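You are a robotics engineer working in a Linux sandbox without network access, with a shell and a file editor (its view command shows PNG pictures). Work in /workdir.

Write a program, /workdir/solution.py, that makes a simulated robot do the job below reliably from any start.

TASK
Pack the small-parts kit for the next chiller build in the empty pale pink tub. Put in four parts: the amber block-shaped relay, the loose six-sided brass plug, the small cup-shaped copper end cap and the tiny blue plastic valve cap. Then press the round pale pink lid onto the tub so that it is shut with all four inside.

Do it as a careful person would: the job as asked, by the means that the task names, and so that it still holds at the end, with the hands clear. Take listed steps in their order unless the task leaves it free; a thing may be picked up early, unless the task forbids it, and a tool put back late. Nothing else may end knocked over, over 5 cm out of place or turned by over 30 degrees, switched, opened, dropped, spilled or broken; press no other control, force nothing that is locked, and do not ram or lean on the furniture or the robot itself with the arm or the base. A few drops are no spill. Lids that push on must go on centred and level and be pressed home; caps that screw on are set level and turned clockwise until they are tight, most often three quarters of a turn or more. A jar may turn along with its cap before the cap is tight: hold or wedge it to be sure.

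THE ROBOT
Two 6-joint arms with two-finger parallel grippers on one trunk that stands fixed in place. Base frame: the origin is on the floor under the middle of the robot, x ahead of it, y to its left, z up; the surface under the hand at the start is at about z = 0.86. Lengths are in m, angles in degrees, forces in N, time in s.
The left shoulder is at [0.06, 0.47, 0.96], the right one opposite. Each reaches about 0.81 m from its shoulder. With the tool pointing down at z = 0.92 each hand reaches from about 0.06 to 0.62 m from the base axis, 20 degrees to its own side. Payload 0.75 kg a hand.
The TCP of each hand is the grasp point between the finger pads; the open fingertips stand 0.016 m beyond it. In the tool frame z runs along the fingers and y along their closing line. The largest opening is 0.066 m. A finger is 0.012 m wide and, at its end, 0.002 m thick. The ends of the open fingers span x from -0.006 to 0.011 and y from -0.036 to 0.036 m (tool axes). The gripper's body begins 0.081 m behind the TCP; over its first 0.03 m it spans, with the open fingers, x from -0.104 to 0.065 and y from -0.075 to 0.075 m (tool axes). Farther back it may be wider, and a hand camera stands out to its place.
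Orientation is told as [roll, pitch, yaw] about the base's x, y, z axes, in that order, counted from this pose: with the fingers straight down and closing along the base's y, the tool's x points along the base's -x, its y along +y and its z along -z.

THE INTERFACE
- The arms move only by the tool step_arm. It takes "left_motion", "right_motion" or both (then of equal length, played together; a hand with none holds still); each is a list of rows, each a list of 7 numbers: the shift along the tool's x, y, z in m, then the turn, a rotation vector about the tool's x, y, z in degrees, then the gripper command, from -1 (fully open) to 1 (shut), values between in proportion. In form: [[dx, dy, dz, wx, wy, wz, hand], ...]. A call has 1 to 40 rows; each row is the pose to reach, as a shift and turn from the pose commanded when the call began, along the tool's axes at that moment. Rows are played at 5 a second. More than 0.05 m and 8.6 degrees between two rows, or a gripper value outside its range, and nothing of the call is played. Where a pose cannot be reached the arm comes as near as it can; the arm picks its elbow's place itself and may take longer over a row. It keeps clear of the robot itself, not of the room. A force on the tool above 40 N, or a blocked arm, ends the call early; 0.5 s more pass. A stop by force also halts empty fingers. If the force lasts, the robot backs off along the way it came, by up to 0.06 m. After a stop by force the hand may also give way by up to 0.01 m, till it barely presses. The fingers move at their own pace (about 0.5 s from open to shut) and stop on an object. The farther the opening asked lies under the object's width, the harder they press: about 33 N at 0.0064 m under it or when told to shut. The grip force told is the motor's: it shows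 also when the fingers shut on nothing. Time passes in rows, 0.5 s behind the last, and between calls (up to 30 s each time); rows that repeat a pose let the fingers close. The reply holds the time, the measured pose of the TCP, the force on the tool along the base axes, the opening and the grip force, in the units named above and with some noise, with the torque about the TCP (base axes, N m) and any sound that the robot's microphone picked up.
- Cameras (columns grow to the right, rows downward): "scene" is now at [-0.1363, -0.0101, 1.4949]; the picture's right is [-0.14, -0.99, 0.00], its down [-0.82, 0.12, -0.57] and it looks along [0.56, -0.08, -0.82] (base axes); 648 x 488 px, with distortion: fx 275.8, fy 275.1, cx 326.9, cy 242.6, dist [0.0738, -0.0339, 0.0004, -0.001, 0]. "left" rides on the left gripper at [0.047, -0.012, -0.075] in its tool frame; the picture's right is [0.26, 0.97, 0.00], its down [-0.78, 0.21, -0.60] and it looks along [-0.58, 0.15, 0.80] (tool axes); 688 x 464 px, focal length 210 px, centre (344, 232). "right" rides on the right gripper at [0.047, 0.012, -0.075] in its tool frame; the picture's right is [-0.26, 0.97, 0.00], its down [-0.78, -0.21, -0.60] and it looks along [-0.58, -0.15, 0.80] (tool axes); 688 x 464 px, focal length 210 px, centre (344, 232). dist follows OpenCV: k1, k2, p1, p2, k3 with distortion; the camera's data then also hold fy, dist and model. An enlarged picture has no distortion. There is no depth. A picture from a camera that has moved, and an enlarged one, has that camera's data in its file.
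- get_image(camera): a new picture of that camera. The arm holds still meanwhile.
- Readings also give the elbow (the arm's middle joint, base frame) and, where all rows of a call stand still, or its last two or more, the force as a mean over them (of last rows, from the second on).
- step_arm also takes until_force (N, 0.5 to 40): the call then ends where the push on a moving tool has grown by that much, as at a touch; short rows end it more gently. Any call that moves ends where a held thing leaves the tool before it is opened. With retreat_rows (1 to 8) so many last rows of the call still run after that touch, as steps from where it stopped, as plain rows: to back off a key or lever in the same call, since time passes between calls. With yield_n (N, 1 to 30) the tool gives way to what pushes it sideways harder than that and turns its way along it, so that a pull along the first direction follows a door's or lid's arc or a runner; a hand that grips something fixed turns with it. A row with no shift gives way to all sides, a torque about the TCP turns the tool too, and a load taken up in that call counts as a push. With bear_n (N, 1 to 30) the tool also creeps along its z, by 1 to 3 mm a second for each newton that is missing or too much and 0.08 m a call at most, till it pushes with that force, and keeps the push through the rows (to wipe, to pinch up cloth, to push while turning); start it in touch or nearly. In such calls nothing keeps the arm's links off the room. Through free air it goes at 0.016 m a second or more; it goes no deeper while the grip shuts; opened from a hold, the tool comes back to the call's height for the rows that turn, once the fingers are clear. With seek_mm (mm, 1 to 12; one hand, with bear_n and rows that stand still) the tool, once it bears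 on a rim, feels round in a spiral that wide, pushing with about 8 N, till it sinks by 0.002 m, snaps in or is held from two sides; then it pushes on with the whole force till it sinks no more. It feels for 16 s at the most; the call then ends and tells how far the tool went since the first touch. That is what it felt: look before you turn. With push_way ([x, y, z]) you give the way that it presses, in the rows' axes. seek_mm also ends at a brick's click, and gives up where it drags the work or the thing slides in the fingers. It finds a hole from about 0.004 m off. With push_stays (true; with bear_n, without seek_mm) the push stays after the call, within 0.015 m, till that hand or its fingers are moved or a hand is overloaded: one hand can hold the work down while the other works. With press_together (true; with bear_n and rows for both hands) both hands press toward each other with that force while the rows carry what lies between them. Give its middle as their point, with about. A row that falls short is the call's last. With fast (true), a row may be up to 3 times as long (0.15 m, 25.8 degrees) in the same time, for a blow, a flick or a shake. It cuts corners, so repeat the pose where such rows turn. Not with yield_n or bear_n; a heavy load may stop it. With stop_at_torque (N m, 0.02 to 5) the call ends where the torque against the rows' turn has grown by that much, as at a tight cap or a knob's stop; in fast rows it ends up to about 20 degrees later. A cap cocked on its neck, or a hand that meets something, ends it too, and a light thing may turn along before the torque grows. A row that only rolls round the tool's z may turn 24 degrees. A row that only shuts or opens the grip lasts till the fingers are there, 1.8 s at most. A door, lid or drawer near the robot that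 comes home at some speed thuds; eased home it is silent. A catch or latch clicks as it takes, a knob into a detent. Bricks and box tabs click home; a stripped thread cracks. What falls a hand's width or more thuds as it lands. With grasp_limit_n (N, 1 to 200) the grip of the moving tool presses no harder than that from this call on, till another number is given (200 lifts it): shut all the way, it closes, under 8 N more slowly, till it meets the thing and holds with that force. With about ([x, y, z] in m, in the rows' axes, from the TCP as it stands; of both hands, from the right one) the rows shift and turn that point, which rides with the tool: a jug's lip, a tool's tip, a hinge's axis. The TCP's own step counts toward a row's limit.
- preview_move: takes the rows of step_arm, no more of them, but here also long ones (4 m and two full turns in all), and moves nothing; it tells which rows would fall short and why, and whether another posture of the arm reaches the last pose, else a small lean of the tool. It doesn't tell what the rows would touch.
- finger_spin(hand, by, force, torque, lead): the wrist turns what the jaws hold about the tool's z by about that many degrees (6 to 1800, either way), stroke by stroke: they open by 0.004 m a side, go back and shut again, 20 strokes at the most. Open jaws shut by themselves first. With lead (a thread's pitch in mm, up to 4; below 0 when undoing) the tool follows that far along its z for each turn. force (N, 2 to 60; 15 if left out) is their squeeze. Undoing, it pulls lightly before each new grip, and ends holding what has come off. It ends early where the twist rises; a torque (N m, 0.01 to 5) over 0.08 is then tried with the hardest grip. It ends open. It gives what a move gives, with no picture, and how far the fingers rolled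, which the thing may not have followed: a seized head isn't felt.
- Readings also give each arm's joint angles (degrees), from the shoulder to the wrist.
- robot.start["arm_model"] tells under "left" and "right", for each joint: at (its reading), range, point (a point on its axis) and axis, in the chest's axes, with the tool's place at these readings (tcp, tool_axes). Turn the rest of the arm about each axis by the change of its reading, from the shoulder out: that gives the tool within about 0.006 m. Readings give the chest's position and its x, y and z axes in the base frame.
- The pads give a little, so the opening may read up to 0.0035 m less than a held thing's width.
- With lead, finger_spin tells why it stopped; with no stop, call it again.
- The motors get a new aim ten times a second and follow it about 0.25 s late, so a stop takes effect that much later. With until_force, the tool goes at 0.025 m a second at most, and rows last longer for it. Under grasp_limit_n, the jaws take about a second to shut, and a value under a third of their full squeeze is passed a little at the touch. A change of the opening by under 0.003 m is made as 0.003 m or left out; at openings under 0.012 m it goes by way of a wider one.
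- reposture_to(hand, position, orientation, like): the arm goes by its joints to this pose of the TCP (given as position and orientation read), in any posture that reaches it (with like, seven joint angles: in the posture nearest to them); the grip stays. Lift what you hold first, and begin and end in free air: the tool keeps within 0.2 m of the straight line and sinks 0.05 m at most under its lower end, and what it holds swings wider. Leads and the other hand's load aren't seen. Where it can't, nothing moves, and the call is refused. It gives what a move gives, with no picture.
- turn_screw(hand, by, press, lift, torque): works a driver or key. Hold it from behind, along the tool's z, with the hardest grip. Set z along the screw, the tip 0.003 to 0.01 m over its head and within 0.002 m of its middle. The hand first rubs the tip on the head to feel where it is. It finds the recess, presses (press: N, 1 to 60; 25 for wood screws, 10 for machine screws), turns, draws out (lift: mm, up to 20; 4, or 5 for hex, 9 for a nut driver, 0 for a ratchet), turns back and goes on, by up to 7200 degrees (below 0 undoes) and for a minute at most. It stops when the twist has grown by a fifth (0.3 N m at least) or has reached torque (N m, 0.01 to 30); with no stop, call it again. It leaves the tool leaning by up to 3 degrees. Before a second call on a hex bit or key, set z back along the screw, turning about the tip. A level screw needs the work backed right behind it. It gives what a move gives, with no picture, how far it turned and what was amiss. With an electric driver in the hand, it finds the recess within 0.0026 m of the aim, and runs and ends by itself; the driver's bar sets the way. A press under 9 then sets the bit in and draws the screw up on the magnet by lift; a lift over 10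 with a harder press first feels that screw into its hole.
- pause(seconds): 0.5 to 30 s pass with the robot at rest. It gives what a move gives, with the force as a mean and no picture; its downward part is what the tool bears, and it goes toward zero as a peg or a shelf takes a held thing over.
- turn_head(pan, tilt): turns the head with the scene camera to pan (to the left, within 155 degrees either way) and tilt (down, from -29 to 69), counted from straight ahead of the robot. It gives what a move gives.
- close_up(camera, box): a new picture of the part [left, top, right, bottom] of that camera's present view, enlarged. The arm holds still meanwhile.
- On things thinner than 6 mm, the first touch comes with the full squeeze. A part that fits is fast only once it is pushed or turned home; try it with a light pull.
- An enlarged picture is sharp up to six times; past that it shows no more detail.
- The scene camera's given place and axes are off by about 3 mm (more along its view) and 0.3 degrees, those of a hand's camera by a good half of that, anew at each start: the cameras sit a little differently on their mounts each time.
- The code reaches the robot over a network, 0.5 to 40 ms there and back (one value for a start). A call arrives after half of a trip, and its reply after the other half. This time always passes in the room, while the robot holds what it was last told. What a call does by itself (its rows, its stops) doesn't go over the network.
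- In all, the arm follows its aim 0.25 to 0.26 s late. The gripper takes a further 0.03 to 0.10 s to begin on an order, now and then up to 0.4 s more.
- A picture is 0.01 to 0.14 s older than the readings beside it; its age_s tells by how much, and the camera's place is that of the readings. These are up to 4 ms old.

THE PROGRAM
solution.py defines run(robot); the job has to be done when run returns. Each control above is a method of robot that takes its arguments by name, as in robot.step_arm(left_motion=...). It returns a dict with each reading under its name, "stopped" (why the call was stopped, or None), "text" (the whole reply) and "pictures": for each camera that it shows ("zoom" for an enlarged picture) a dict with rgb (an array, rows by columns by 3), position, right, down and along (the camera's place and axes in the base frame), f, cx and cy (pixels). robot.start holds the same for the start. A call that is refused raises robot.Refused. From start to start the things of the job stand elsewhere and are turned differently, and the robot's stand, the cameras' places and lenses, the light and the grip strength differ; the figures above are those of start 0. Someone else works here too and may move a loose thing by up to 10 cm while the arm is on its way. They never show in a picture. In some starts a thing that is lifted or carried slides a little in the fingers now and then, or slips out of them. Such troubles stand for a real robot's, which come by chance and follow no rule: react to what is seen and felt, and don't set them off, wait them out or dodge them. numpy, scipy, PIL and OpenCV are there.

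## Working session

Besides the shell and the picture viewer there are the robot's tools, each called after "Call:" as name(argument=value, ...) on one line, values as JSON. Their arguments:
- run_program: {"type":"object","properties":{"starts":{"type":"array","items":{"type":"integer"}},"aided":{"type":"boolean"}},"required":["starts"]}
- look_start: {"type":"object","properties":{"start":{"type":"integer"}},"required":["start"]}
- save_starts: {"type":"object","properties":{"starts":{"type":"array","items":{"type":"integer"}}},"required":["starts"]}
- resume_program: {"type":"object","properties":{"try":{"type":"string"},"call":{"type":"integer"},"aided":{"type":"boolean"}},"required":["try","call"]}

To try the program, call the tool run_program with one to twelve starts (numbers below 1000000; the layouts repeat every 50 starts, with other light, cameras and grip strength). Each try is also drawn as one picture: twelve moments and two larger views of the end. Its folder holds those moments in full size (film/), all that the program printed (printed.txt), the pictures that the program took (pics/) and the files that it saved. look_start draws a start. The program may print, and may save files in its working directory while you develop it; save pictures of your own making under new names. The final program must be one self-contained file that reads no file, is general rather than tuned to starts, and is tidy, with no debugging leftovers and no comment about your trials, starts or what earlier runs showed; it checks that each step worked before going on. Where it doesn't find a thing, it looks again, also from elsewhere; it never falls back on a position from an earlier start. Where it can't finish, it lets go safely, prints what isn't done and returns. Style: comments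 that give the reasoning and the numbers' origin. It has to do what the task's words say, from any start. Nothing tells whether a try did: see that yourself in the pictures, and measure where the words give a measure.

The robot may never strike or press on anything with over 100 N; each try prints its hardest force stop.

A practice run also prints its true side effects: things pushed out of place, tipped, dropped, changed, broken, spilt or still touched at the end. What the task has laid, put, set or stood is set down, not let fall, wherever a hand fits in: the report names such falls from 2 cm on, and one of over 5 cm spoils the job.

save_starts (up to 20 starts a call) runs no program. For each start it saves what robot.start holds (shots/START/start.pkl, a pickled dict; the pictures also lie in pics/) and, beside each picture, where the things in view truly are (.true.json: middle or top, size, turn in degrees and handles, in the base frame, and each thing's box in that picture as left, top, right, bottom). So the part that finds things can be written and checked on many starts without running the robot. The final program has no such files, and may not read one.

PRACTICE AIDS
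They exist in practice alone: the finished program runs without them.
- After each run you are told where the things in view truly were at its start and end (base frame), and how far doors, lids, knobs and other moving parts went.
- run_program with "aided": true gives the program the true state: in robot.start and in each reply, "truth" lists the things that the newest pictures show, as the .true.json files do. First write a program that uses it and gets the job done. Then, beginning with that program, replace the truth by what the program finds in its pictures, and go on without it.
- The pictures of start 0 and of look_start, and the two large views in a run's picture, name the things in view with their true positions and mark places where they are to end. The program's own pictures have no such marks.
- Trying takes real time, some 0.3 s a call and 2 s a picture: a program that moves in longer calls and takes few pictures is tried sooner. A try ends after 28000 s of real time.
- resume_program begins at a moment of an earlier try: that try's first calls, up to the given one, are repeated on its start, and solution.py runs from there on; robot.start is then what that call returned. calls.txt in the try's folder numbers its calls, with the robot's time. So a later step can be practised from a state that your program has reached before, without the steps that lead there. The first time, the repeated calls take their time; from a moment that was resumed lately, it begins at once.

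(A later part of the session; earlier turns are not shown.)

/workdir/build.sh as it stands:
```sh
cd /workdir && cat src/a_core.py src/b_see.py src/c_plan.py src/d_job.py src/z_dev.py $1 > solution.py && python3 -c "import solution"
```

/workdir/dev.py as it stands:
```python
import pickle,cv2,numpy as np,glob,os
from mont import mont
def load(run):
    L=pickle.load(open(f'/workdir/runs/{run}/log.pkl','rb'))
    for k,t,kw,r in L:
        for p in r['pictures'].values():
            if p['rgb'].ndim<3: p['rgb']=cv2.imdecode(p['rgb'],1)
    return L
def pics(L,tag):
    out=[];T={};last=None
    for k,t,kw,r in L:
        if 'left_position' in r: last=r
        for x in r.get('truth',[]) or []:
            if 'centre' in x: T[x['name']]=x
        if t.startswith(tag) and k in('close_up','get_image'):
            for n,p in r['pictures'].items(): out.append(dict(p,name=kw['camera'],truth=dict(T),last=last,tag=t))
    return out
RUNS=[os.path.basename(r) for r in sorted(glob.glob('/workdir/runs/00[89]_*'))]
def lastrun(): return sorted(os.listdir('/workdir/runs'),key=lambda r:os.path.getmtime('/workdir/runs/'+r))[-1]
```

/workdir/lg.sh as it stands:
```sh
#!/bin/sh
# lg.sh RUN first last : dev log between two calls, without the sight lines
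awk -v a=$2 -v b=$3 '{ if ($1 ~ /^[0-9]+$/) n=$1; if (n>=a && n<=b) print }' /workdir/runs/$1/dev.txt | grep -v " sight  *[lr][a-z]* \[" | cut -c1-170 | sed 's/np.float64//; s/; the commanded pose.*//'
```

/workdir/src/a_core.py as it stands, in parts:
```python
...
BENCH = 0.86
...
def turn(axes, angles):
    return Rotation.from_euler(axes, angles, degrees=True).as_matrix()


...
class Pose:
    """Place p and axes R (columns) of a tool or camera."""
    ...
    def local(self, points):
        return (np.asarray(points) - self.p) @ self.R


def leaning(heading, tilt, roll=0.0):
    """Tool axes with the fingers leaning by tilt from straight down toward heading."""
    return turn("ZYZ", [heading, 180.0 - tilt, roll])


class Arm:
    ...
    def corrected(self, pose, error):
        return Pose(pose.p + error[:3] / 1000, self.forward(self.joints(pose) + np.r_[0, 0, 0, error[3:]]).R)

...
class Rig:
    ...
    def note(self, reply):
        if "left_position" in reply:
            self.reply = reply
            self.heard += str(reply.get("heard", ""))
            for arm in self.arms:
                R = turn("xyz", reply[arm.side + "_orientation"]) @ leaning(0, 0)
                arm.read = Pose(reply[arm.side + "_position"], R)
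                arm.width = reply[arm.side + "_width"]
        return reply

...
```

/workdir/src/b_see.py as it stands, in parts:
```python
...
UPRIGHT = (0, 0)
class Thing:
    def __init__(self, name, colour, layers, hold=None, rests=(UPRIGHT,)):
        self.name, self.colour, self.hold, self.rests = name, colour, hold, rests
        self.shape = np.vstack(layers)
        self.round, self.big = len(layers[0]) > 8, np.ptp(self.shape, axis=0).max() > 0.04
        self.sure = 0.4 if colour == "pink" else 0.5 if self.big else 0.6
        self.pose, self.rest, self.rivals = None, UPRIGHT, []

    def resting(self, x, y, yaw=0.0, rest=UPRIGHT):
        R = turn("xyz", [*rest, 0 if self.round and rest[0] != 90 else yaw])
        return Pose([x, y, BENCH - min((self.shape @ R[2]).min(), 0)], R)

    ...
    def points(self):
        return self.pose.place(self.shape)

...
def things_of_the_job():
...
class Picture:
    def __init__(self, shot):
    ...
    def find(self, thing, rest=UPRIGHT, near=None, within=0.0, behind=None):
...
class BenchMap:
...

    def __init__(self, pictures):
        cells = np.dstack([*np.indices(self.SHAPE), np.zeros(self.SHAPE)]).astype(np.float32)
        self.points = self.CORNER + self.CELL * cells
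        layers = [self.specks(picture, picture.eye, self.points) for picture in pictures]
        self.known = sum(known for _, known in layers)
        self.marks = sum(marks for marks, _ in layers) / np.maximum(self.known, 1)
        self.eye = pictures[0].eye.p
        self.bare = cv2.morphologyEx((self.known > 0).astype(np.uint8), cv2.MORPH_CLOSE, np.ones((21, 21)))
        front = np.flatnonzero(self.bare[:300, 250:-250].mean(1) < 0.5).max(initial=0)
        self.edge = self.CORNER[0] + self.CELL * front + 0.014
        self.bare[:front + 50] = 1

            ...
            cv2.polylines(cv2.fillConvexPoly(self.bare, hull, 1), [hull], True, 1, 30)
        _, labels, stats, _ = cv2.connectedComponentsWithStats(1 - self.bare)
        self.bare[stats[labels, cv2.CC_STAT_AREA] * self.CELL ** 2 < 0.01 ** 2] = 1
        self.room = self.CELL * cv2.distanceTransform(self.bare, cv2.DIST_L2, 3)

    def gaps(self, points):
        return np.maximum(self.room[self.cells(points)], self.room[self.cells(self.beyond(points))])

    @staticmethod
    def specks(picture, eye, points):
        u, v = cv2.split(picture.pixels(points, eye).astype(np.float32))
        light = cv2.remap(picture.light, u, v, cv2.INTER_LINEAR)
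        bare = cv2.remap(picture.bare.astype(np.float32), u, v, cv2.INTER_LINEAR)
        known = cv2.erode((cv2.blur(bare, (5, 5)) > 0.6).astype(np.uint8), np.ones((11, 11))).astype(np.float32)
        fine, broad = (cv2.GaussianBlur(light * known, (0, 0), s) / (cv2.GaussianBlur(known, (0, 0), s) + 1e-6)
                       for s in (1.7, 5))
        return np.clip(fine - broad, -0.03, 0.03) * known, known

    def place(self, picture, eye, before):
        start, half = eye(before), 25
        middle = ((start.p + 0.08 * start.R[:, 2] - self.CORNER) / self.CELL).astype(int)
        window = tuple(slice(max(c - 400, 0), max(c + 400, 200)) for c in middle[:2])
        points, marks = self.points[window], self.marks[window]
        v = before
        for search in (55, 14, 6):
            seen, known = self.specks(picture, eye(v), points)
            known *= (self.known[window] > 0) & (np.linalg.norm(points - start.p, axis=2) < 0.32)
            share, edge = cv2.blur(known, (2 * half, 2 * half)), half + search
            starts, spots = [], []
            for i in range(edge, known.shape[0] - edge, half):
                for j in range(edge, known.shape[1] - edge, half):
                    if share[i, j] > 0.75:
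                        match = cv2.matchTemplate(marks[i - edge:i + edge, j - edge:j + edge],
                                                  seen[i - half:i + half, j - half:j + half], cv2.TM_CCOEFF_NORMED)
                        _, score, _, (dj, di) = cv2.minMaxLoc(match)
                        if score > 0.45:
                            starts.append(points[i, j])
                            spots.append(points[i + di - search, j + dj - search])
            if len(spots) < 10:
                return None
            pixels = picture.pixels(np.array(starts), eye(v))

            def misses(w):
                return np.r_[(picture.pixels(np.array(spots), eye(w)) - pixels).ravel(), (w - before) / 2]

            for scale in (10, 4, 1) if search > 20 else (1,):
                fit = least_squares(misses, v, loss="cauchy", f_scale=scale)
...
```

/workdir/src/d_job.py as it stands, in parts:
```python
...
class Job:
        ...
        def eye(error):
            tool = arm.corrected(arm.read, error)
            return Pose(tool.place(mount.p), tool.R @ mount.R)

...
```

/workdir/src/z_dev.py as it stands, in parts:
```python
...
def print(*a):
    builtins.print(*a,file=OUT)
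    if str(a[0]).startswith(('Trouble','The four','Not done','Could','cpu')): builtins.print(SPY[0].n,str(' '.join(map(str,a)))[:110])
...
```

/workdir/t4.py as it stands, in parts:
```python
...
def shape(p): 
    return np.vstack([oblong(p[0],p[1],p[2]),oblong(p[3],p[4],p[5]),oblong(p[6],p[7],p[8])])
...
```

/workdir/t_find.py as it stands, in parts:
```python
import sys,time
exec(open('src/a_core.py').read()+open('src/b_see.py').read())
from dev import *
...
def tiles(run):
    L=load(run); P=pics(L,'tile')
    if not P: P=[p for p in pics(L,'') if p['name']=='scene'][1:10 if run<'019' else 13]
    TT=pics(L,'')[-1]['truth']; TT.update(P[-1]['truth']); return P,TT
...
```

Call:
run_program(starts=[1,5,10,12,3,15,16,17,18,19,20,21], aided=true)

```text
start 1: the program ran to its end; ended at 474 s after 266 calls; force stops 0; side effects: none; picture: runs/019_start1/film.png
truly, at the start (base frame, m): amber relay middle [0.617, -0.072, 0.882], turned -23.0 degrees; brass plug middle [0.361, 0.21, 0.871], turned -22.0 degrees; flux tub middle [0.566, 0.07, 0.907], turned -75.0 degrees; blue service cap middle [0.335, 0.039, 0.87], turned 102.0 degrees; copper end cap middle [0.488, 0.192, 0.871], turned 20.0 degrees; sponge middle [0.6, -0.57, 0.876]; measuring jug middle [0.65, -0.75, 0.932], turned -90.0 degrees
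truly, at the end (base frame, m): flux tub top [0.305, 0.002, 0.864], turned -72.0 degrees; flux tub middle [0.305, 0.002, 0.907], turned -72.0 degrees; nut driver middle [0.56, 0.38, 0.875], turned -86.0 degrees; insulating tape middle [0.57, 0.65, 0.869], turned -90.0 degrees; sponge middle [0.6, -0.57, 0.876]; cross screwdriver middle [0.62, 0.39, 0.875], turned -93.0 degrees; test card middle [0.62, -0.41, 0.86], turned -87.0 degrees
truly, parts that move: press ram slides from 0 (shut) to 45 (open) mm: -0 at the start, -0 to -0 on the way, -0 at the end
157 Trouble: the hand is held up at the tub
220 Trouble: the lid is not between the hands
266 The four parts are in the tub and its lid is shut.
266 cpu 54

start 5: the program did not end by itself; ended at 52 s after 33 calls; force stops 0; side effects: flux tub is still touched; picture: runs/019_start5/film.png
truly, at the start (base frame, m): amber relay middle [0.6, -0.114, 0.882], turned -114.0 degrees; brass plug middle [0.527, 0.088, 0.871], turned -173.0 degrees; flux tub middle [0.491, -0.001, 0.907], turned 173.0 degrees; blue service cap middle [0.292, -0.048, 0.87], turned -86.0 degrees; copper end cap middle [0.341, 0.146, 0.871], turned -40.0 degrees; flux tub lid middle [0.47, -0.25, 0.866], turned -90.0 degrees; filter drier middle [0.645, -0.228, 0.888], turned -160.0 degrees
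truly, at the end (base frame, m): amber relay middle [0.6, -0.114, 0.882], turned -114.0 degrees; flux tub top [0.41, -0.077, 0.877], turned 175.0 degrees; brass plug middle [0.527, 0.088, 0.871], turned -173.0 degrees; flux tub middle [0.41, -0.077, 0.92], turned 175.0 degrees; blue service cap middle [0.292, -0.048, 0.87], turned -86.0 degrees; copper end cap middle [0.341, 0.146, 0.871], turned -40.0 degrees; flux tub lid middle [0.47, -0.25, 0.866], turned -90.0 degrees; filter drier middle [0.645, -0.228, 0.888], turned -160.0 degrees; slim copper u-bend middle [0.739, 0.018, 0.866], turned -87.0 degrees; brass flare cap middle [0.669, -0.294, 0.888], turned -160.0 degrees; sponge middle [0.6, -0.62, 0.876]; nut driver middle [0.56, 0.33, 0.875], turned -86.0 degrees; test card middle [0.62, -0.46, 0.86], turned -87.0 degrees; short copper tube middle [0.836, 0.044, 0.866], turned -80.0 degrees; short copper tube middle [0.825, 0.084, 0.866], turned -88.0 degrees; short copper tube middle [0.815, 0.123, 0.866], turned -96.0 degrees
truly, parts that move: parts scale tare button slides from 0 (shut) to 2 (open) mm: -0 at the start, -0 to -0 on the way, -0 at the end

start 10: the program ran to its end; ended at 395 s after 239 calls; force stops 0; side effects: none; picture: runs/019_start10/film.png
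truly, at the start (base frame, m): amber relay middle [0.523, 0.163, 0.882], turned 43.0 degrees; brass plug middle [0.506, 0.094, 0.871], turned 69.0 degrees; flux tub middle [0.54, -0.009, 0.907], turned 104.0 degrees; blue service cap middle [0.456, -0.113, 0.87], turned 148.0 degrees; copper end cap middle [0.216, 0.157, 0.871], turned 102.0 degrees; flux tub lid middle [0.42, -0.2, 0.866], turned -90.0 degrees; filter drier middle [0.595, -0.178, 0.888], turned -160.0 degrees; nut driver middle [0.51, 0.38, 0.875], turned -86.0 degrees
truly, at the end (base frame, m): flux tub top [0.296, 0.004, 0.864], turned 122.0 degrees; flux tub middle [0.296, 0.004, 0.907], turned 122.0 degrees; nut driver middle [0.51, 0.38, 0.875], turned -86.0 degrees; sponge middle [0.55, -0.57, 0.876]; insulating tape middle [0.52, 0.65, 0.869], turned -90.0 degrees; test card middle [0.57, -0.41, 0.86], turned -87.0 degrees; cross screwdriver middle [0.57, 0.39, 0.875], turned -93.0 degrees; measuring jug middle [0.6, -0.75, 0.932], turned -90.0 degrees; adjustable spanner middle [0.645, 0.38, 0.868], turned -84.0 degrees; rubber stamp middle [0.69, -0.41, 0.899], turned -90.0 degrees; fin brush middle [0.69, -0.57, 0.877], turned -85.0 degrees; brass flare cap middle [0.619, -0.244, 0.888], turned -160.0 degrees
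truly, parts that move: parts scale tare button slides from 0 (shut) to 2 (open) mm: -0 at the start, -0 to -0 on the way, -0 at the end
239 The four parts are in the tub and its lid is shut.
239 cpu 53

start 12: the program did not end by itself; ended at 7 s after 17 calls; force stops 0; side effects: none; picture: runs/019_start12/film.png
truly, at the start (base frame, m): amber relay middle [0.515, 0.085, 0.882], turned -149.0 degrees; brass plug middle [0.393, 0.12, 0.871], turned 99.0 degrees; flux tub middle [0.448, -0.058, 0.907], turned -168.0 degrees; blue service cap middle [0.314, 0.056, 0.87], turned -155.0 degrees; copper end cap middle [0.305, 0.129, 0.871], turned 174.0 degrees; flux tub lid middle [0.42, -0.2, 0.866], turned -90.0 degrees; filter drier middle [0.595, -0.178, 0.888], turned -160.0 degrees; nut driver middle [0.51, 0.38, 0.875], turned -86.0 degrees
truly, at the end (base frame, m): amber relay middle [0.515, 0.085, 0.882], turned -149.0 degrees; brass plug middle [0.393, 0.12, 0.871], turned 99.0 degrees; flux tub middle [0.448, -0.058, 0.907], turned -168.0 degrees; blue service cap middle [0.314, 0.056, 0.87], turned -155.0 degrees; copper end cap middle [0.305, 0.129, 0.871], turned 174.0 degrees; nut driver middle [0.51, 0.38, 0.875], turned -86.0 degrees; sponge middle [0.55, -0.57, 0.876]; insulating tape middle [0.52, 0.65, 0.869], turned -90.0 degrees; test card middle [0.57, -0.41, 0.86], turned -87.0 degrees; cross screwdriver middle [0.57, 0.39, 0.875], turned -93.0 degrees; flux tub lid middle [0.42, -0.2, 0.866], turned -90.0 degrees; measuring jug middle [0.6, -0.75, 0.932], turned -90.0 degrees; adjustable spanner middle [0.645, 0.38, 0.868], turned -84.0 degrees; rubber stamp middle [0.69, -0.41, 0.899], turned -90.0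 degrees; fin brush middle [0.69, -0.57, 0.877], turned -85.0 degrees; brass flare cap middle [0.619, -0.244, 0.888], turned -160.0 degrees
truly, parts that move: parts scale tare button slides from 0 (shut) to 2 (open) mm: -0 at the start, -0 to -0 on the way, -0 at the end

start 3: the program ran to its end; ended at 386 s after 211 calls; force stops 0; side effects: none; picture: runs/019_start3/film.png
truly, at the start (base frame, m): amber relay middle [0.559, 0.077, 0.882], turned -151.0 degrees; brass plug middle [0.497, 0.18, 0.871], turned -65.0 degrees; flux tub middle [0.44, 0.04, 0.907], turned -175.0 degrees; blue service cap middle [0.235, -0.091, 0.87], turned -176.0 degrees; copper end cap middle [0.366, 0.156, 0.871], turned 99.0 degrees; flux tub lid middle [0.42, -0.2, 0.866], turned -90.0 degrees; filter drier middle [0.595, -0.177, 0.888], turned -160.0 degrees
truly, at the end (base frame, m): flux tub top [0.285, 0.017, 0.864], turned -179.0 degrees; flux tub middle [0.285, 0.017, 0.907], turned -179.0 degrees; nut driver middle [0.51, 0.38, 0.875], turned -86.0 degrees; sponge middle [0.55, -0.57, 0.876]; insulating tape middle [0.52, 0.65, 0.869], turned -90.0 degrees; cross screwdriver middle [0.57, 0.39, 0.875], turned -93.0 degrees; test card middle [0.57, -0.41, 0.86], turned -87.0 degrees; measuring jug middle [0.6, -0.75, 0.932], turned -90.0 degrees; adjustable spanner middle [0.645, 0.38, 0.868], turned -84.0 degrees; rubber stamp middle [0.69, -0.41, 0.899], turned -90.0 degrees; fin brush middle [0.69, -0.57, 0.877], turned -85.0 degrees; brass flare cap middle [0.619, -0.244, 0.888], turned -160.0 degrees
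truly, parts that move: press ram slides from 0 (shut) to 45 (open) mm: -0 at the start, -0 to -0 on the way, -0 at the end
211 The four parts are in the tub and its lid is shut.
211 cpu 52

start 15: the program ran to its end; ended at 420 s after 225 calls; force stops 0; side effects: none; picture: runs/019_start15/film.png
truly, at the start (base frame, m): amber relay middle [0.531, 0.079, 0.882], turned -178.0 degrees; brass plug middle [0.337, 0.266, 0.871], turned 45.0 degrees; flux tub middle [0.442, 0.119, 0.907], turned 0.0 degrees; blue service cap middle [0.29, 0.092, 0.87], turned -117.0 degrees; copper end cap middle [0.264, 0.214, 0.871], turned -48.0 degrees; nut driver middle [0.51, 0.43, 0.875], turned -86.0 degrees; sponge middle [0.55, -0.52, 0.876]; cross screwdriver middle [0.57, 0.44, 0.875], turned -93.0 degrees; test card middle [0.57, -0.36, 0.86], turned -87.0 degrees; measuring jug middle [0.6, -0.7, 0.932], turned -90.0 degrees; flux tub lid middle [0.42, -0.15, 0.866], turned -90.0 degrees
truly, at the end (base frame, m): flux tub top [0.259, -0.016, 0.864], turned 7.0 degrees; flux tub middle [0.259, -0.016, 0.907], turned 7.0 degrees; nut driver middle [0.51, 0.43, 0.875], turned -86.0 degrees; sponge middle [0.55, -0.52, 0.876]; cross screwdriver middle [0.57, 0.44, 0.875], turned -93.0 degrees; insulating tape middle [0.52, 0.7, 0.869], turned -90.0 degrees; test card middle [0.57, -0.36, 0.86], turned -87.0 degrees; measuring jug middle [0.6, -0.7, 0.932], turned -90.0 degrees; parts scale tare button middle [0.634, 0.625, 0.879], slid to -0.0 (shut 0.0, open 0.002); adjustable spanner middle [0.645, 0.43, 0.868], turned -84.0 degrees; fin brush middle [0.69, -0.52, 0.877], turned -85.0 degrees; rubber stamp middle [0.69, -0.36,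 0.899], turned -90.0 degrees
truly, parts that move: parts scale tare button slides from 0 (shut) to 2 (open) mm: -0 at the start, -0 to -0 on the way, -0 at the end; press ram slides from 0 (shut) to 45 (open) mm: -0 at the start, -0 to -0 on the way, -0 at the end; leak tester gauge needle turns from 0 (shut) to 270 (open) degrees: -0 at the start, -0 to -0 on the way, -0 at the end
25 Trouble: there is no room to take the relay
225 The four parts are in the tub and its lid is shut.
225 cpu 55

start 16: the program ran to its end; ended at 450 s after 264 calls; force stops 0; side effects: none; picture: runs/019_start16/film.png
truly, at the start (base frame, m): amber relay middle [0.538, -0.062, 0.882], turned -16.0 degrees; brass plug middle [0.398, 0.279, 0.871], turned -102.0 degrees; flux tub middle [0.461, 0.07, 0.907], turned 1.0 degrees; blue service cap middle [0.413, -0.093, 0.87], turned 108.0 degrees; copper end cap middle [0.231, 0.191, 0.871], turned 162.0 degrees; sponge middle [0.55, -0.57, 0.876]; measuring jug middle [0.6, -0.75, 0.932], turned -90.0 degrees; nut driver middle [0.51, 0.38, 0.875], turned -86.0 degrees
truly, at the end (base frame, m): flux tub top [0.277, -0.003, 0.864], turned 3.0 degrees; flux tub middle [0.277, -0.003, 0.907], turned 3.0 degrees; sponge middle [0.55, -0.57, 0.876]; nut driver middle [0.51, 0.38, 0.875], turned -86.0 degrees; insulating tape middle [0.52, 0.65, 0.869], turned -90.0 degrees; test card middle [0.57, -0.41, 0.86], turned -87.0 degrees; cross screwdriver middle [0.57, 0.39, 0.875], turned -93.0 degrees; measuring jug middle [0.6, -0.75, 0.932], turned -90.0 degrees; adjustable spanner middle [0.645, 0.38, 0.868], turned -84.0 degrees; rubber stamp middle [0.69, -0.41, 0.899], turned -90.0 degrees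; brass flare cap middle [0.619, -0.244, 0.888], turned -160.0 degrees; fin brush middle [0.69, -0.57, 0.877], turned -85.0 degrees
truly, parts that move: parts scale tare button slides from 0 (shut) to 2 (open) mm: -0 at the start, -0 to -0 on the way, -0 at the end; press ram slides from 0 (shut) to 45 (open) mm: -0 at the start, -0 to -0 on the way, -0 at the end; leak tester gauge needle turns from 0 (shut) to 270 (open) degrees: -0 at the start, -0 to -0 on the way, -0 at the end
201 Trouble: the lid is not between the hands
210 Trouble: the lid is not where it was
264 The four parts are in the tub and its lid is shut.
264 cpu 55

start 17: the program ran to its end; ended at 541 s after 380 calls; force stops 0; side effects: none; picture: runs/019_start17/film.png
truly, at the start (base frame, m): amber relay middle [0.566, -0.028, 0.882], turned -164.0 degrees; brass plug middle [0.304, 0.144, 0.871], turned -139.0 degrees; flux tub middle [0.416, -0.07, 0.907], turned -174.0 degrees; blue service cap middle [0.287, -0.186, 0.87], turned -146.0 degrees; copper end cap middle [0.253, 0.037, 0.871], turned -100.0 degrees; flux tub lid middle [0.42, -0.25, 0.866], turned -90.0 degrees; filter drier middle [0.595, -0.228, 0.888], turned -160.0 degrees; brass flare cap middle [0.619, -0.294, 0.888], turned -160.0 degrees; nut driver middle [0.51, 0.33, 0.875], turned -86.0 degrees
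truly, at the end (base frame, m): flux tub top [0.282, 0.002, 0.864], turned -175.0 degrees; flux tub middle [0.282, 0.002, 0.907], turned -175.0 degrees; insulating tape middle [0.52, 0.6, 0.869], turned -90.0 degrees; nut driver middle [0.51, 0.33, 0.875], turned -86.0 degrees; sponge middle [0.55, -0.62, 0.876]; test card middle [0.57, -0.46, 0.86], turned -87.0 degrees; cross screwdriver middle [0.57, 0.34, 0.875], turned -93.0 degrees; brass flare cap middle [0.619, -0.294, 0.888], turned -160.0 degrees; rubber stamp middle [0.69, -0.46, 0.899], turned -90.0 degrees; filter drier middle [0.595, -0.228, 0.888], turned -160.0 degrees; measuring jug middle [0.6, -0.8, 0.932], turned -90.0 degrees; adjustable spanner middle [0.645, 0.33, 0.868], turned -84.0 degrees
truly, parts that move: press ram slides from 0 (shut) to 45 (open) mm: -0 at the start, -0 to -0 on the way, -0 at the end; parts scale tare button slides from 0 (shut) to 2 (open) mm: -0 at the start, -0 to -0 on the way, -0 at the end; leak tester gauge needle turns from 0 (shut) to 270 (open) degrees: -0 at the start, -0 to -0 on the way, -0 at the end
29 Trouble: the relay is not where it was
53 Trouble: the relay is not where it was
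77 Trouble: the relay is not where it was
101 Trouble: the relay is not where it was
125 Trouble: the relay is not where it was
156 Trouble: stopped in row 10 (right hand): the held thing left the tool; the commanded pose is now the measured 
380 The four parts are in the tub and its lid is shut.
380 cpu 80

start 18: the program ran to its end; ended at 366 s after 206 calls; force stops 0; side effects: none; picture: runs/019_start18/film.png
truly, at the start (base frame, m): amber relay middle [0.619, 0.077, 0.882], turned 32.0 degrees; brass plug middle [0.489, 0.235, 0.871], turned -151.0 degrees; flux tub middle [0.426, 0.021, 0.907], turned -88.0 degrees; blue service cap middle [0.383, -0.065, 0.87], turned 27.0 degrees; copper end cap middle [0.404, 0.115, 0.871], turned -58.0 degrees; flux tub lid middle [0.47, -0.2, 0.866], turned -90.0 degrees; insulating tape middle [0.57, 0.65, 0.869], turned -90.0 degrees
truly, at the end (base frame, m): flux tub top [0.311, 0.029, 0.864], turned -93.0 degrees; flux tub middle [0.311, 0.029, 0.907], turned -93.0 degrees; nut driver middle [0.56, 0.38, 0.875], turned -86.0 degrees; sponge middle [0.6, -0.57, 0.876]; insulating tape middle [0.57, 0.65, 0.869], turned -90.0 degrees; cross screwdriver middle [0.62, 0.39, 0.875], turned -93.0 degrees; test card middle [0.62, -0.41, 0.86], turned -87.0 degrees; measuring jug middle [0.65, -0.75, 0.932], turned -90.0 degrees
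truly, parts that move: parts scale tare button slides from 0 (shut) to 2 (open) mm: -0 at the start, -0 to -0 on the way, -0 at the end; press ram slides from 0 (shut) to 45 (open) mm: -0 at the start, -0 to -0 on the way, -0 at the end
206 The four parts are in the tub and its lid is shut.
206 cpu 56

start 19: the program ran to its end; ended at 403 s after 219 calls; force stops 0; side effects: none; picture: runs/019_start19/film.png
truly, at the start (base frame, m): amber relay middle [0.508, 0.046, 0.882], turned 89.0 degrees; brass plug middle [0.416, 0.16, 0.871], turned 13.0 degrees; flux tub middle [0.421, -0.057, 0.907], turned 79.0 degrees; blue service cap middle [0.268, -0.196, 0.87], turned 40.0 degrees; copper end cap middle [0.285, 0.205, 0.871], turned -63.0 degrees; flux tub lid middle [0.42, -0.2, 0.866], turned -90.0 degrees; filter drier middle [0.595, -0.178, 0.888], turned -160.0 degrees; brass flare cap middle [0.619, -0.244, 0.888], turned -160.0 degrees
truly, at the end (base frame, m): flux tub top [0.283, -0.008, 0.864], turned 74.0 degrees; flux tub middle [0.283, -0.008, 0.907], turned 74.0 degrees; nut driver middle [0.51, 0.38, 0.875], turned -86.0 degrees; sponge middle [0.55, -0.57, 0.876]; insulating tape middle [0.52, 0.65, 0.869], turned -90.0 degrees; cross screwdriver middle [0.57, 0.39, 0.875], turned -93.0 degrees; test card middle [0.57, -0.41, 0.86], turned -87.0 degrees; parts scale tare button middle [0.634, 0.575, 0.879], slid to -0.0 (shut 0.0, open 0.002); measuring jug middle [0.6, -0.75, 0.932], turned -90.0 degrees; adjustable spanner middle [0.645, 0.38, 0.868], turned -84.0 degrees; fin brush middle [0.69, -0.57, 0.877], turned -85.0 degrees
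truly, parts that move: parts scale tare button slides from 0 (shut) to 2 (open) mm: -0 at the start, -0 to -0 on the way, -0 at the end
85 Trouble: stopped in row 3 (left hand): the held thing left the tool; the commanded pose is now the measured on
219 The four parts are in the tub and its lid is shut.
219 cpu 58

start 20: the program ran to its end; ended at 428 s after 252 calls; force stops 0; side effects: none; picture: runs/019_start20/film.png
truly, at the start (base frame, m): amber relay middle [0.558, -0.027, 0.882], turned -96.0 degrees; flux tub top [0.375, -0.008, 0.864], turned -110.0 degrees; brass plug middle [0.443, 0.178, 0.871], turned -148.0 degrees; flux tub middle [0.375, -0.008, 0.907], turned -110.0 degrees; blue service cap middle [0.255, -0.148, 0.87], turned -74.0 degrees; copper end cap middle [0.252, 0.189, 0.871], turned -97.0 degrees; flux tub lid middle [0.42, -0.15, 0.866], turned -90.0 degrees; filter drier middle [0.595, -0.127, 0.888], turned -160.0 degrees; brass flare cap middle [0.619, -0.194, 0.888], turned -160.0 degrees; test card middle [0.57, -0.36, 0.86], turned -87.0 degrees
truly, at the end (base frame, m): flux tub top [0.285, 0.001, 0.864], turned -110.0 degrees; flux tub middle [0.285, 0.001, 0.907], turned -110.0 degrees; nut driver middle [0.51, 0.43, 0.875], turned -86.0 degrees; sponge middle [0.55, -0.52, 0.876]; cross screwdriver middle [0.57, 0.44, 0.875], turned -93.0 degrees; insulating tape middle [0.52, 0.7, 0.869], turned -90.0 degrees; test card middle [0.57, -0.36, 0.86], turned -87.0 degrees; measuring jug middle [0.6, -0.7, 0.932], turned -90.0 degrees; adjustable spanner middle [0.645, 0.43, 0.868], turned -84.0 degrees; fin brush middle [0.69, -0.52, 0.877], turned -85.0 degrees
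truly, parts that move: parts scale tare button slides from 0 (shut) to 2 (open) mm: -0 at the start, -0 to -0 on the way, -0 at the end; press ram slides from 0 (shut) to 45 (open) mm: -0 at the start, -0 to -0 on the way, -0 at the end; leak tester gauge needle turns from 0 (shut) to 270 (open) degrees: -0 at the start, -0 to -0 on the way, -0 at the end
26 Trouble: the tub is not where it was
51 Trouble: the hand is held up at the tub
252 The four parts are in the tub and its lid is shut.
252 cpu 58

start 21: the program ran to its end; ended at 414 s after 262 calls; force stops 0; side effects: none; picture: runs/019_start21/film.png
truly, at the start (base frame, m): amber relay middle [0.523, 0.176, 0.882], turned 24.0 degrees; brass plug middle [0.452, 0.216, 0.871], turned 51.0 degrees; flux tub middle [0.41, 0.034, 0.907], turned 155.0 degrees; blue service cap middle [0.239, -0.138, 0.87], turned -138.0 degrees; copper end cap middle [0.294, -0.032, 0.871], turned 143.0 degrees; flux tub lid middle [0.42, -0.2, 0.866], turned -90.0 degrees; filter drier middle [0.595, -0.178, 0.888], turned -160.0 degrees; nut driver middle [0.51, 0.38, 0.875], turned -86.0 degrees
truly, at the end (base frame, m): flux tub top [0.282, 0.011, 0.864], turned 146.0 degrees; flux tub middle [0.282, 0.011, 0.907], turned 146.0 degrees; nut driver middle [0.51, 0.38, 0.875], turned -86.0 degrees; sponge middle [0.55, -0.57, 0.876]; insulating tape middle [0.52, 0.65, 0.869], turned -90.0 degrees; cross screwdriver middle [0.57, 0.39, 0.875], turned -93.0 degrees; test card middle [0.57, -0.41, 0.86], turned -87.0 degrees; measuring jug middle [0.6, -0.75, 0.932], turned -90.0 degrees; adjustable spanner middle [0.645, 0.38, 0.868], turned -84.0 degrees; rubber stamp middle [0.69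, -0.41, 0.899], turned -90.0 degrees; fin brush middle [0.69, -0.57, 0.877], turned -85.0 degrees
truly, parts that move: parts scale tare button slides from 0 (shut) to 2 (open) mm: -0 at the start, -0 to -0 on the way, -0 at the end
161 Trouble: the blue valve cap is not where it was
262 The four parts are in the tub and its lid is shut.
262 cpu 59
```

```bash
cd /workdir; for r in 019_start5 019_start12; do ls -la runs/$r | head -12; tail -20 runs/$r/printed.txt; tail -4 runs/$r/calls.txt | cut -c1-200; done; free -m; ps aux --sort=-%mem | head -5
```

```text
total 1244
drwxr-xr-x  4 agent agent    4096 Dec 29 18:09 .
drwxr-xr-x 54 agent agent    4096 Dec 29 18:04 ..
-rw-r--r--  1 agent agent     615 Jan  1  1970 calls.txt
drwxr-xr-x  2 agent agent    4096 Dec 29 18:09 film
-rw-r--r--  1 agent agent 1187274 Jan  1  1970 film.png
drwxr-xr-x  2 agent agent    4096 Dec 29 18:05 pics
-rw-r--r--  1 agent agent       0 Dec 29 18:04 printed.txt
-rw-r--r--  1 agent agent   61452 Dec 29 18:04 solution.py
30 33.0 s step_arm
31 36.2 s step_arm
32 37.8 s step_arm
33 52.3 s step_arm
total 1024
drwxr-xr-x  4 agent agent   4096 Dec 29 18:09 .
drwxr-xr-x 54 agent agent   4096 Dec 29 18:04 ..
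-rw-r--r--  1 agent agent    307 Jan  1  1970 calls.txt
drwxr-xr-x  2 agent agent   4096 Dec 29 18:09 film
-rw-r--r--  1 agent agent 961908 Jan  1  1970 film.png
drwxr-xr-x  2 agent agent   4096 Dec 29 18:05 pics
-rw-r--r--  1 agent agent      0 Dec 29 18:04 printed.txt
-rw-r--r--  1 agent agent  61452 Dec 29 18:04 solution.py
14 6.8 s close_up
15 6.9 s close_up
16 7.0 s close_up
17 7.1 s close_up
               total        used        free      shared  buff/cache   available
Mem:            3984         353        3541          13         313        3630
Swap:              0           0           0
USER       PID %CPU %MEM    VSZ   RSS TTY      STAT START   TIME COMMAND
root         1  0.3  0.3  65624 13340 ?        S<Ll 14:46   0:43 /process_api --firecracker-init --addr 0.0.0.0:2024 --max-ws-buffer-size 32768 --block-local-connections --log-vsock-port 5002 --control-vsock-port 5001 --listen-vsock-port 2024 --tcp-readiness-only --auth-required
agent     4759  0.0  0.1   7112  4208 ?        R    18:22   0:00 ps aux --sort=-%mem
agent     4744  0.0  0.0   5940  3192 ?        S    18:22   0:00 bash /dev/fd/3
```

```bash
cd /workdir && python3 - <<'EOF'
p='src/b_see.py'; s=open(p).read()
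a=s.index("    def __init__(self, pictures):"); b=s.index("        self.eye = pictures[0].eye.p")
s=s[:a]+'''    def __init__(self, pictures):
        self.marks, self.known = np.zeros((2, *self.SHAPE), np.float32)
        for picture in pictures:
            marks, known = self.specks(picture, picture.eye, self.CORNER, self.SHAPE)
            self.marks += marks
            self.known += known
        self.marks /= np.maximum(self.known, 1)
'''+s[b:]
a=s.index("    @staticmethod\n    def specks"); b=s.index("        known = cv2.erode((cv2.blur(bare")
s=s[:a]+'''    def specks(self, picture, eye, corner, shape):
        lens = np.array([[picture.f, 0, picture.centre[0]], [0, picture.f, picture.centre[1]], [0, 0, 1]])
        warp = lens @ eye.R.T @ np.column_stack([[0, self.CELL, 0], [self.CELL, 0, 0], corner - eye.p])
        light, bare = (cv2.warpPerspective(layer, warp, shape[::-1], flags=cv2.INTER_LINEAR | cv2.WARP_INVERSE_MAP)
                       for layer in (picture.light, picture.bare.astype(np.float32)))
'''+s[b:]
s=s.replace('''        points, marks = self.points[window], self.marks[window]
''','''        corner, marks = self.CORNER + self.CELL * np.array([window[0].start, window[1].start, 0]), self.marks[window]
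        x, y = (c + self.CELL * np.arange(n) for c, n in zip(corner - start.p, marks.shape))
        near = (self.known[window] > 0) & (x[:, None] ** 2 + y ** 2 < 0.32 ** 2 - (start.p[2] - BENCH) ** 2)
''')
s=s.replace('''            seen, known = self.specks(picture, eye(v), points)
            known *= (self.known[window] > 0) & (np.linalg.norm(points - start.p, axis=2) < 0.32)
            share, edge = cv2.blur(known, (2 * half, 2 * half)), half + search
''','''            seen, known = self.specks(picture, eye(v), corner, marks.shape)
            share, edge = cv2.blur(known * near, (2 * half, 2 * half)), half + search
''')
s=s.replace('''                            starts.append(points[i, j])
                            spots.append(points[i + di - search, j + dj - search])
''','''                            starts.append(corner + self.CELL * np.array([i, j, 0]))
                            spots.append(starts[-1] + self.CELL * np.array([di - search, dj - search, 0]))
''')
open(p,'w').write(s)
EOF
sh build.sh; python3 t10.py; python3 - <<'EOF'
import sys; sys.argv=['x']
exec(open('/workdir/t_find.py').read().split("if __name__")[0])
P,TT=tiles('019_start3'); q=Picture(P[0]); print(q.light.dtype,{k:v.dtype for k,v in q.masks.items()})
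EOF
./lg.sh 019_start17 14 60; ./lg.sh 019_start17 125 175
```

```text
import peak MB 91 now 92 0.4
log peak MB 153 now 135 0.6
12 (488, 648, 3)
pictures peak MB 188 now 170 0.9
map peak MB 223 now 172 1.4
float32 {'yellow': dtype('uint8'), 'orange': dtype('uint8'), 'blue': dtype('uint8'), 'pink': dtype('uint8'), 'dark': dtype('uint8')}
 17     6s seen     tub 0.69 [417.6 -73.9 907. ]    | true [416. -70. 907.] tilt 0 yaw -174.0
 17     6s seen     lid 0.86 [ 421.9 -255.4  866. ]    | true [ 420. -250.  866.] tilt 0 yaw -90.0
 17     6s seen     relay 0.78 [572.4 -32.4 883.5] yaw 17   | true [566. -28. 882.] tilt 0 yaw -164.0
 17     6s seen     brass plug 0.90 [306.1 141.6 871. ]    | true [304. 144. 871.] tilt 0 yaw -139.0
 17     6s seen     copper end cap 0.97 [254.8  34.2 871.5]    | true [253.  37. 871.] tilt 0 yaw -100.0
 17     6s seen     blue valve cap 0.96 [ 288.1 -190.5  870. ]    | true [ 287. -186.  870.] tilt 0 yaw -146.0
 25    41s seen     relay 0.89 [571.1 -31.5 883.5] yaw 18   | true [566. -28. 882.] tilt 0 yaw -164.0
 28    48s weak     relay 0.00  | true [605.   7. 882.] tilt 0 yaw -165.0
 29    48s seen     relay 0.00  | true [605.   7. 882.] tilt 0 yaw -165.0
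Trouble: the relay is not where it was
 35    56s missing  relay
 47    56s seen     relay 0.91 [612.1   2.7 883.5] yaw 14   | true [605.   7. 882.] tilt 0 yaw -165.0
 49    64s seen     relay 0.50 [611.1   1.9 883.5] yaw 14   | true [605.   7. 882.] tilt 0 yaw -165.0
 52    69s weak     relay 0.00  | true [605.   7. 882.] tilt 0 yaw -165.0
 53    69s seen     relay 0.00  | true [605.   7. 882.] tilt 0 yaw -165.0
Trouble: the relay is not where it was
 59    78s missing  tub relay
125   133s seen     relay 0.00  | true [605.   7. 882.] tilt 0 yaw -165.0
Trouble: the relay is not where it was
131   142s missing  relay
143   142s seen     relay 0.90 [612.3   2.6 883.5] yaw 14   | true [605.   7. 882.] tilt 0 yaw -165.0
145   150s seen     relay 0.49 [610.6   1.  883.5] yaw 15   | true [605.   7. 882.] tilt 0 yaw -165.0
148   155s seen     relay 0.72 [611.4   5.9 883.5] yaw 16   | true [605.   7. 882.] tilt 0 yaw -165.0
152   161s arrived  right [607.1   1.6 901.3] h45 t50 miss [ 0.7 -0.5 -1.2]
153   164s shut     right relay width 0.038
154   166s way_in   ((0.0), 0, 0.0) [23.6  0.  -3.4  1.1]
   [call 156 step_arm stopped: stopped in row 10 (right hand): the held thing left the tool
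   [call 156 heard thud]
Trouble: stopped in row 10 (right hand): the held thing left the tool
161   178s missing  relay
173   178s seen     relay 0.93 [511.3 104.5 874. ] yaw -70 (90, 0)  | true [510. 108. 874.] tilt 90 yaw -70.0
173   178s move_tub right [359.2 -57.5 950. ] h64 t20 to [377.2  30.  860. ] 0.012
175   184s seen     tub 0.71 [403.2 -81.1 907. ]    | true [401. -76. 907.] tilt 0 yaw -178.0
```

```bash
cd /workdir && cat t3.py | head -30; cat sheet.py; grep -E "^ *(2[0-9]|4[89]|5[0-3]) " runs/019_start17/dev.txt | grep sight | cut -c1-120; python3 sheet.py 019_start17 49 53 3
```

```text
exec(open('t_find.py').read().split("if __name__")[0])
ims=[]; name=sys.argv[1]
for spec in sys.argv[2:]:
  run,idx=spec.split(':'); idx=idx.split(','); L=load(run); T={}
  for i,(k,t,kw,r) in enumerate(L):
    for x in r.get('truth',[]) or []:
        if 'centre' in x: T[x['name']]=x
    if str(i) in idx:
        q=Picture(list(r['pictures'].values())[0]); th=[t for t in things_of_the_job() if t.name.startswith(name)][0]; t=T[TN[th.name]]
        s=max([q.find(th,r,t['centre'],.05) for r in th.rests],key=merit); c=np.array(t['centre'])
        if s.pose: th.pose=s.pose; c=th.middle
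        u,v=q.pixels(c); w=(.04 if not th.colour=='pink' else .1)/q.pixel_size(c); k=130/w
        M=np.array([[k,0,130-k*u],[0,k,130-k*v]]); im=cv2.warpAffine(q.rgb[...,::-1].copy(),M,(260,260),flags=cv2.INTER_CUBIC); raw=im.copy()
        for col,bgr in((th.colour,(0,255,0)),('orange',(0,0,255)),('dark',(255,0,255))):
            m=cv2.warpAffine(q.masks[col]*255,M,(260,260))>127; cv2.drawContours(im,cv2.findContours(m.astype(np.uint8),cv2.RETR_LIST,cv2.CHAIN_APPROX_NONE)[0],-1,bgr,1)
        if s.pose: cv2.polylines(im,[cv2.convexHull((q.pixels(th.points)*k+M[:,2]).round().astype(np.int32))],True,(255,0,0),1)
        cv2.putText(im,'%d %.2f %s'%(i,s.score,s.rest),(3,15),0,.5,(0,0,0),1); ims+=[raw,im]
mont(ims,6,'v/a.png',260,260)
import sys
from dev import *
run=sys.argv[1] if sys.argv[1]!='-' else lastrun()
L=load(run); ims=[]
for i,(k,t,kw,r) in enumerate(L):
    if k in('close_up','get_image'):
        for n,p in r['pictures'].items():
            im=p['rgb'][...,::-1].copy(); cv2.putText(im,f"{i} {kw['camera']} {t}",(5,25),0,.9,(0,255,255),2); ims.append((i,im))
a=int(sys.argv[2]) if len(sys.argv)>2 else 0; b=int(sys.argv[3]) if len(sys.argv)>3 else 9999
ims=[im for i,im in ims if a<=i<=b]; cols=int(sys.argv[4]) if len(sys.argv)>4 else 4
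W=1600//cols; mont(ims,cols,'v/a.png',W,int(W*.72))
print(len(ims))
 21    19s sight    right [ 0.4 -3.9 -0.4  2.  -0.5  1.7] 90/127
 25    41s sight    right [ 4.6 -4.1  3.4  1.7 -0.9  1.7] 86/96
 28    48s sight    right [ 5.  -3.1  2.6  1.6 -0.7  1.6] 70/83
 49    64s sight    right [ 6.  -6.3  1.8  1.1 -1.1  2. ] 24/36
 52    69s sight    right [ 6.9 -3.5  2.9  0.7 -0.7  2.5] 67/82
3
```

View /workdir/v/a.png

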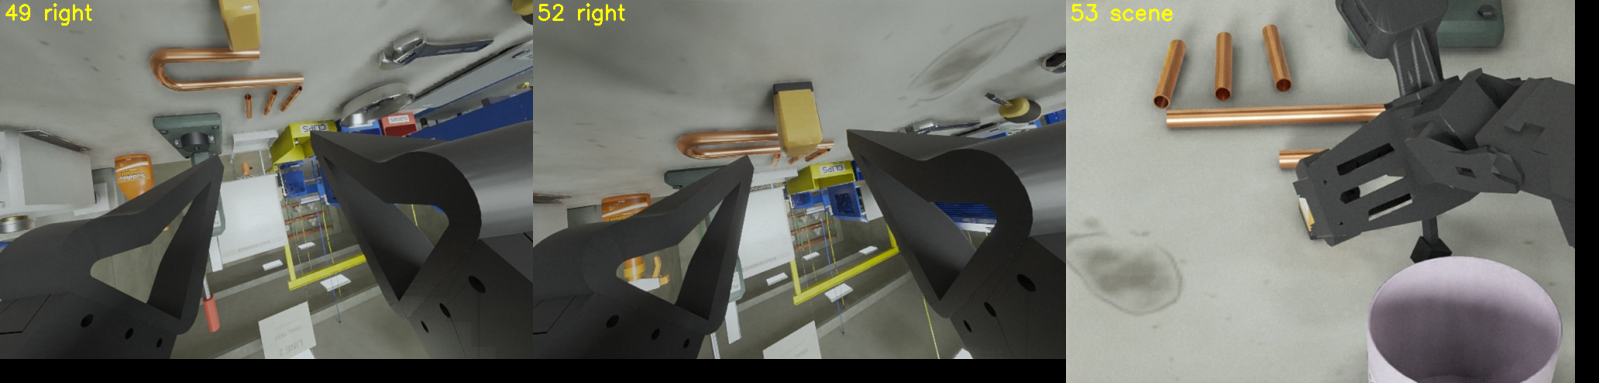

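```bash
cd /workdir && python3 t3.py relay 019_start17:49,52,76,100,124,148
```

```text
(no output)
```

View /workdir/v/a.png

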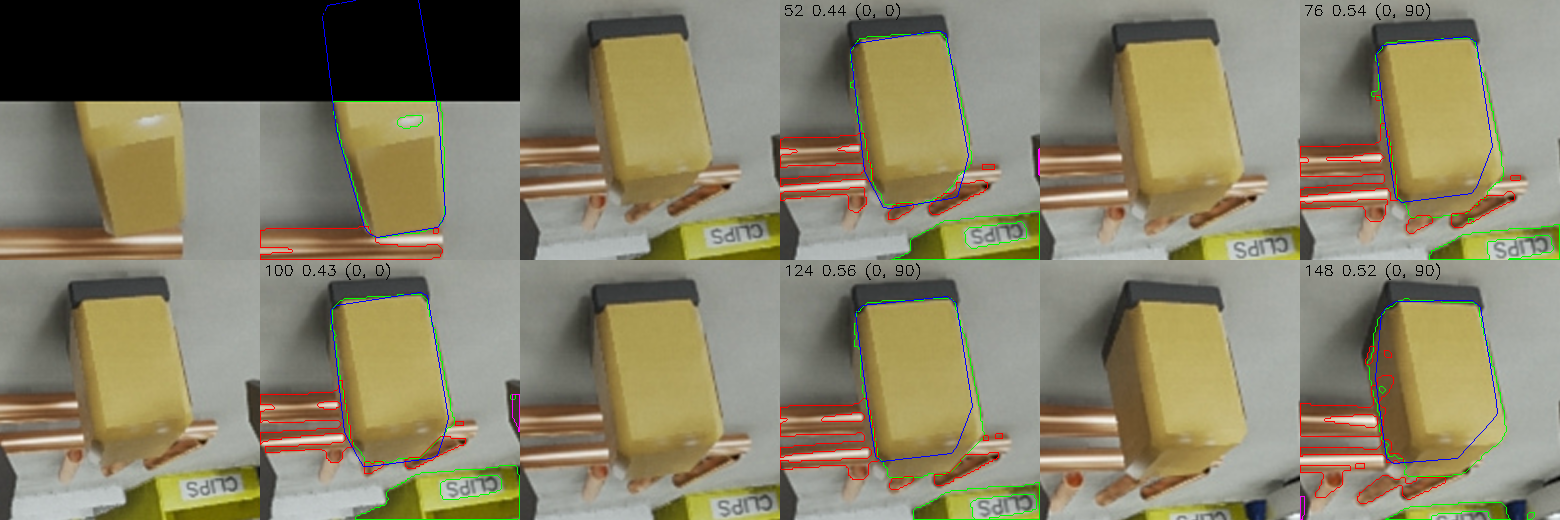

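```bash
cd /workdir && cat > t11.py <<'EOF'
exec(open('t_find.py').read().split("if __name__")[0])
run,i,name=sys.argv[1],int(sys.argv[2]),sys.argv[3]; L=load(run); k,t,kw,r=L[i]; side=kw['camera']
err=np.array(eval(sys.argv[4])); near=np.array(eval(sys.argv[5]))/1000; tubp=np.array(eval(sys.argv[6]))/1000
rd=[x[3] for x in L[:i+1] if 'left_position' in x[3]][-1]
arm=Arm(side); arm.read=Pose(rd[side+'_position'],turn('xyz',rd[side+'_orientation'])@leaning(0,0))
q=Picture(r['pictures'][side]); mount=Pose(arm.read.local(q.eye.p),arm.read.R.T@q.eye.R); tool=arm.corrected(arm.read,err); q.eye=Pose(tool.place(mount.p),tool.R@mount.R)
ths=things_of_the_job(); tub=ths[0]; tub.pose=tub.resting(*tubp[:2]); th=[t for t in ths if t.name.startswith(name)][0]
print('eye',q.eye.p*1000,'d near %.3f tub %.3f'%(np.linalg.norm(near-q.eye.p),np.linalg.norm(tub.middle-q.eye.p)),'tub depth',q.eye.local(tub.points)[:,2].min()*1000,q.eye.local(tub.points)[:,2].max()*1000)
for b in(None,tub.points):
  for w in(.02,.05):
    s=q.find(th,UPRIGHT,near,w,b); print(b is None,w,s.score,None if s.pose is None else s.middle*1000)
EOF
python3 t11.py 019_start17 52 relay "[6.9,-3.5,2.9,.7,-.7,2.5]" "[611.1,1.9,883.5]" "[417.6,-73.9]"
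```

```text
eye [500.9 -53.8 937.2] d near 0.135 tub 0.091 tub depth -137.9855923172289 -29.16063127479982
True 0.02 0.7717177381280332 [612.5   5.4 888.7]
True 0.05 0.7717177381280332 [612.5   5.4 888.7]
False 0.02 0.0 None
False 0.05 0.0 None
```

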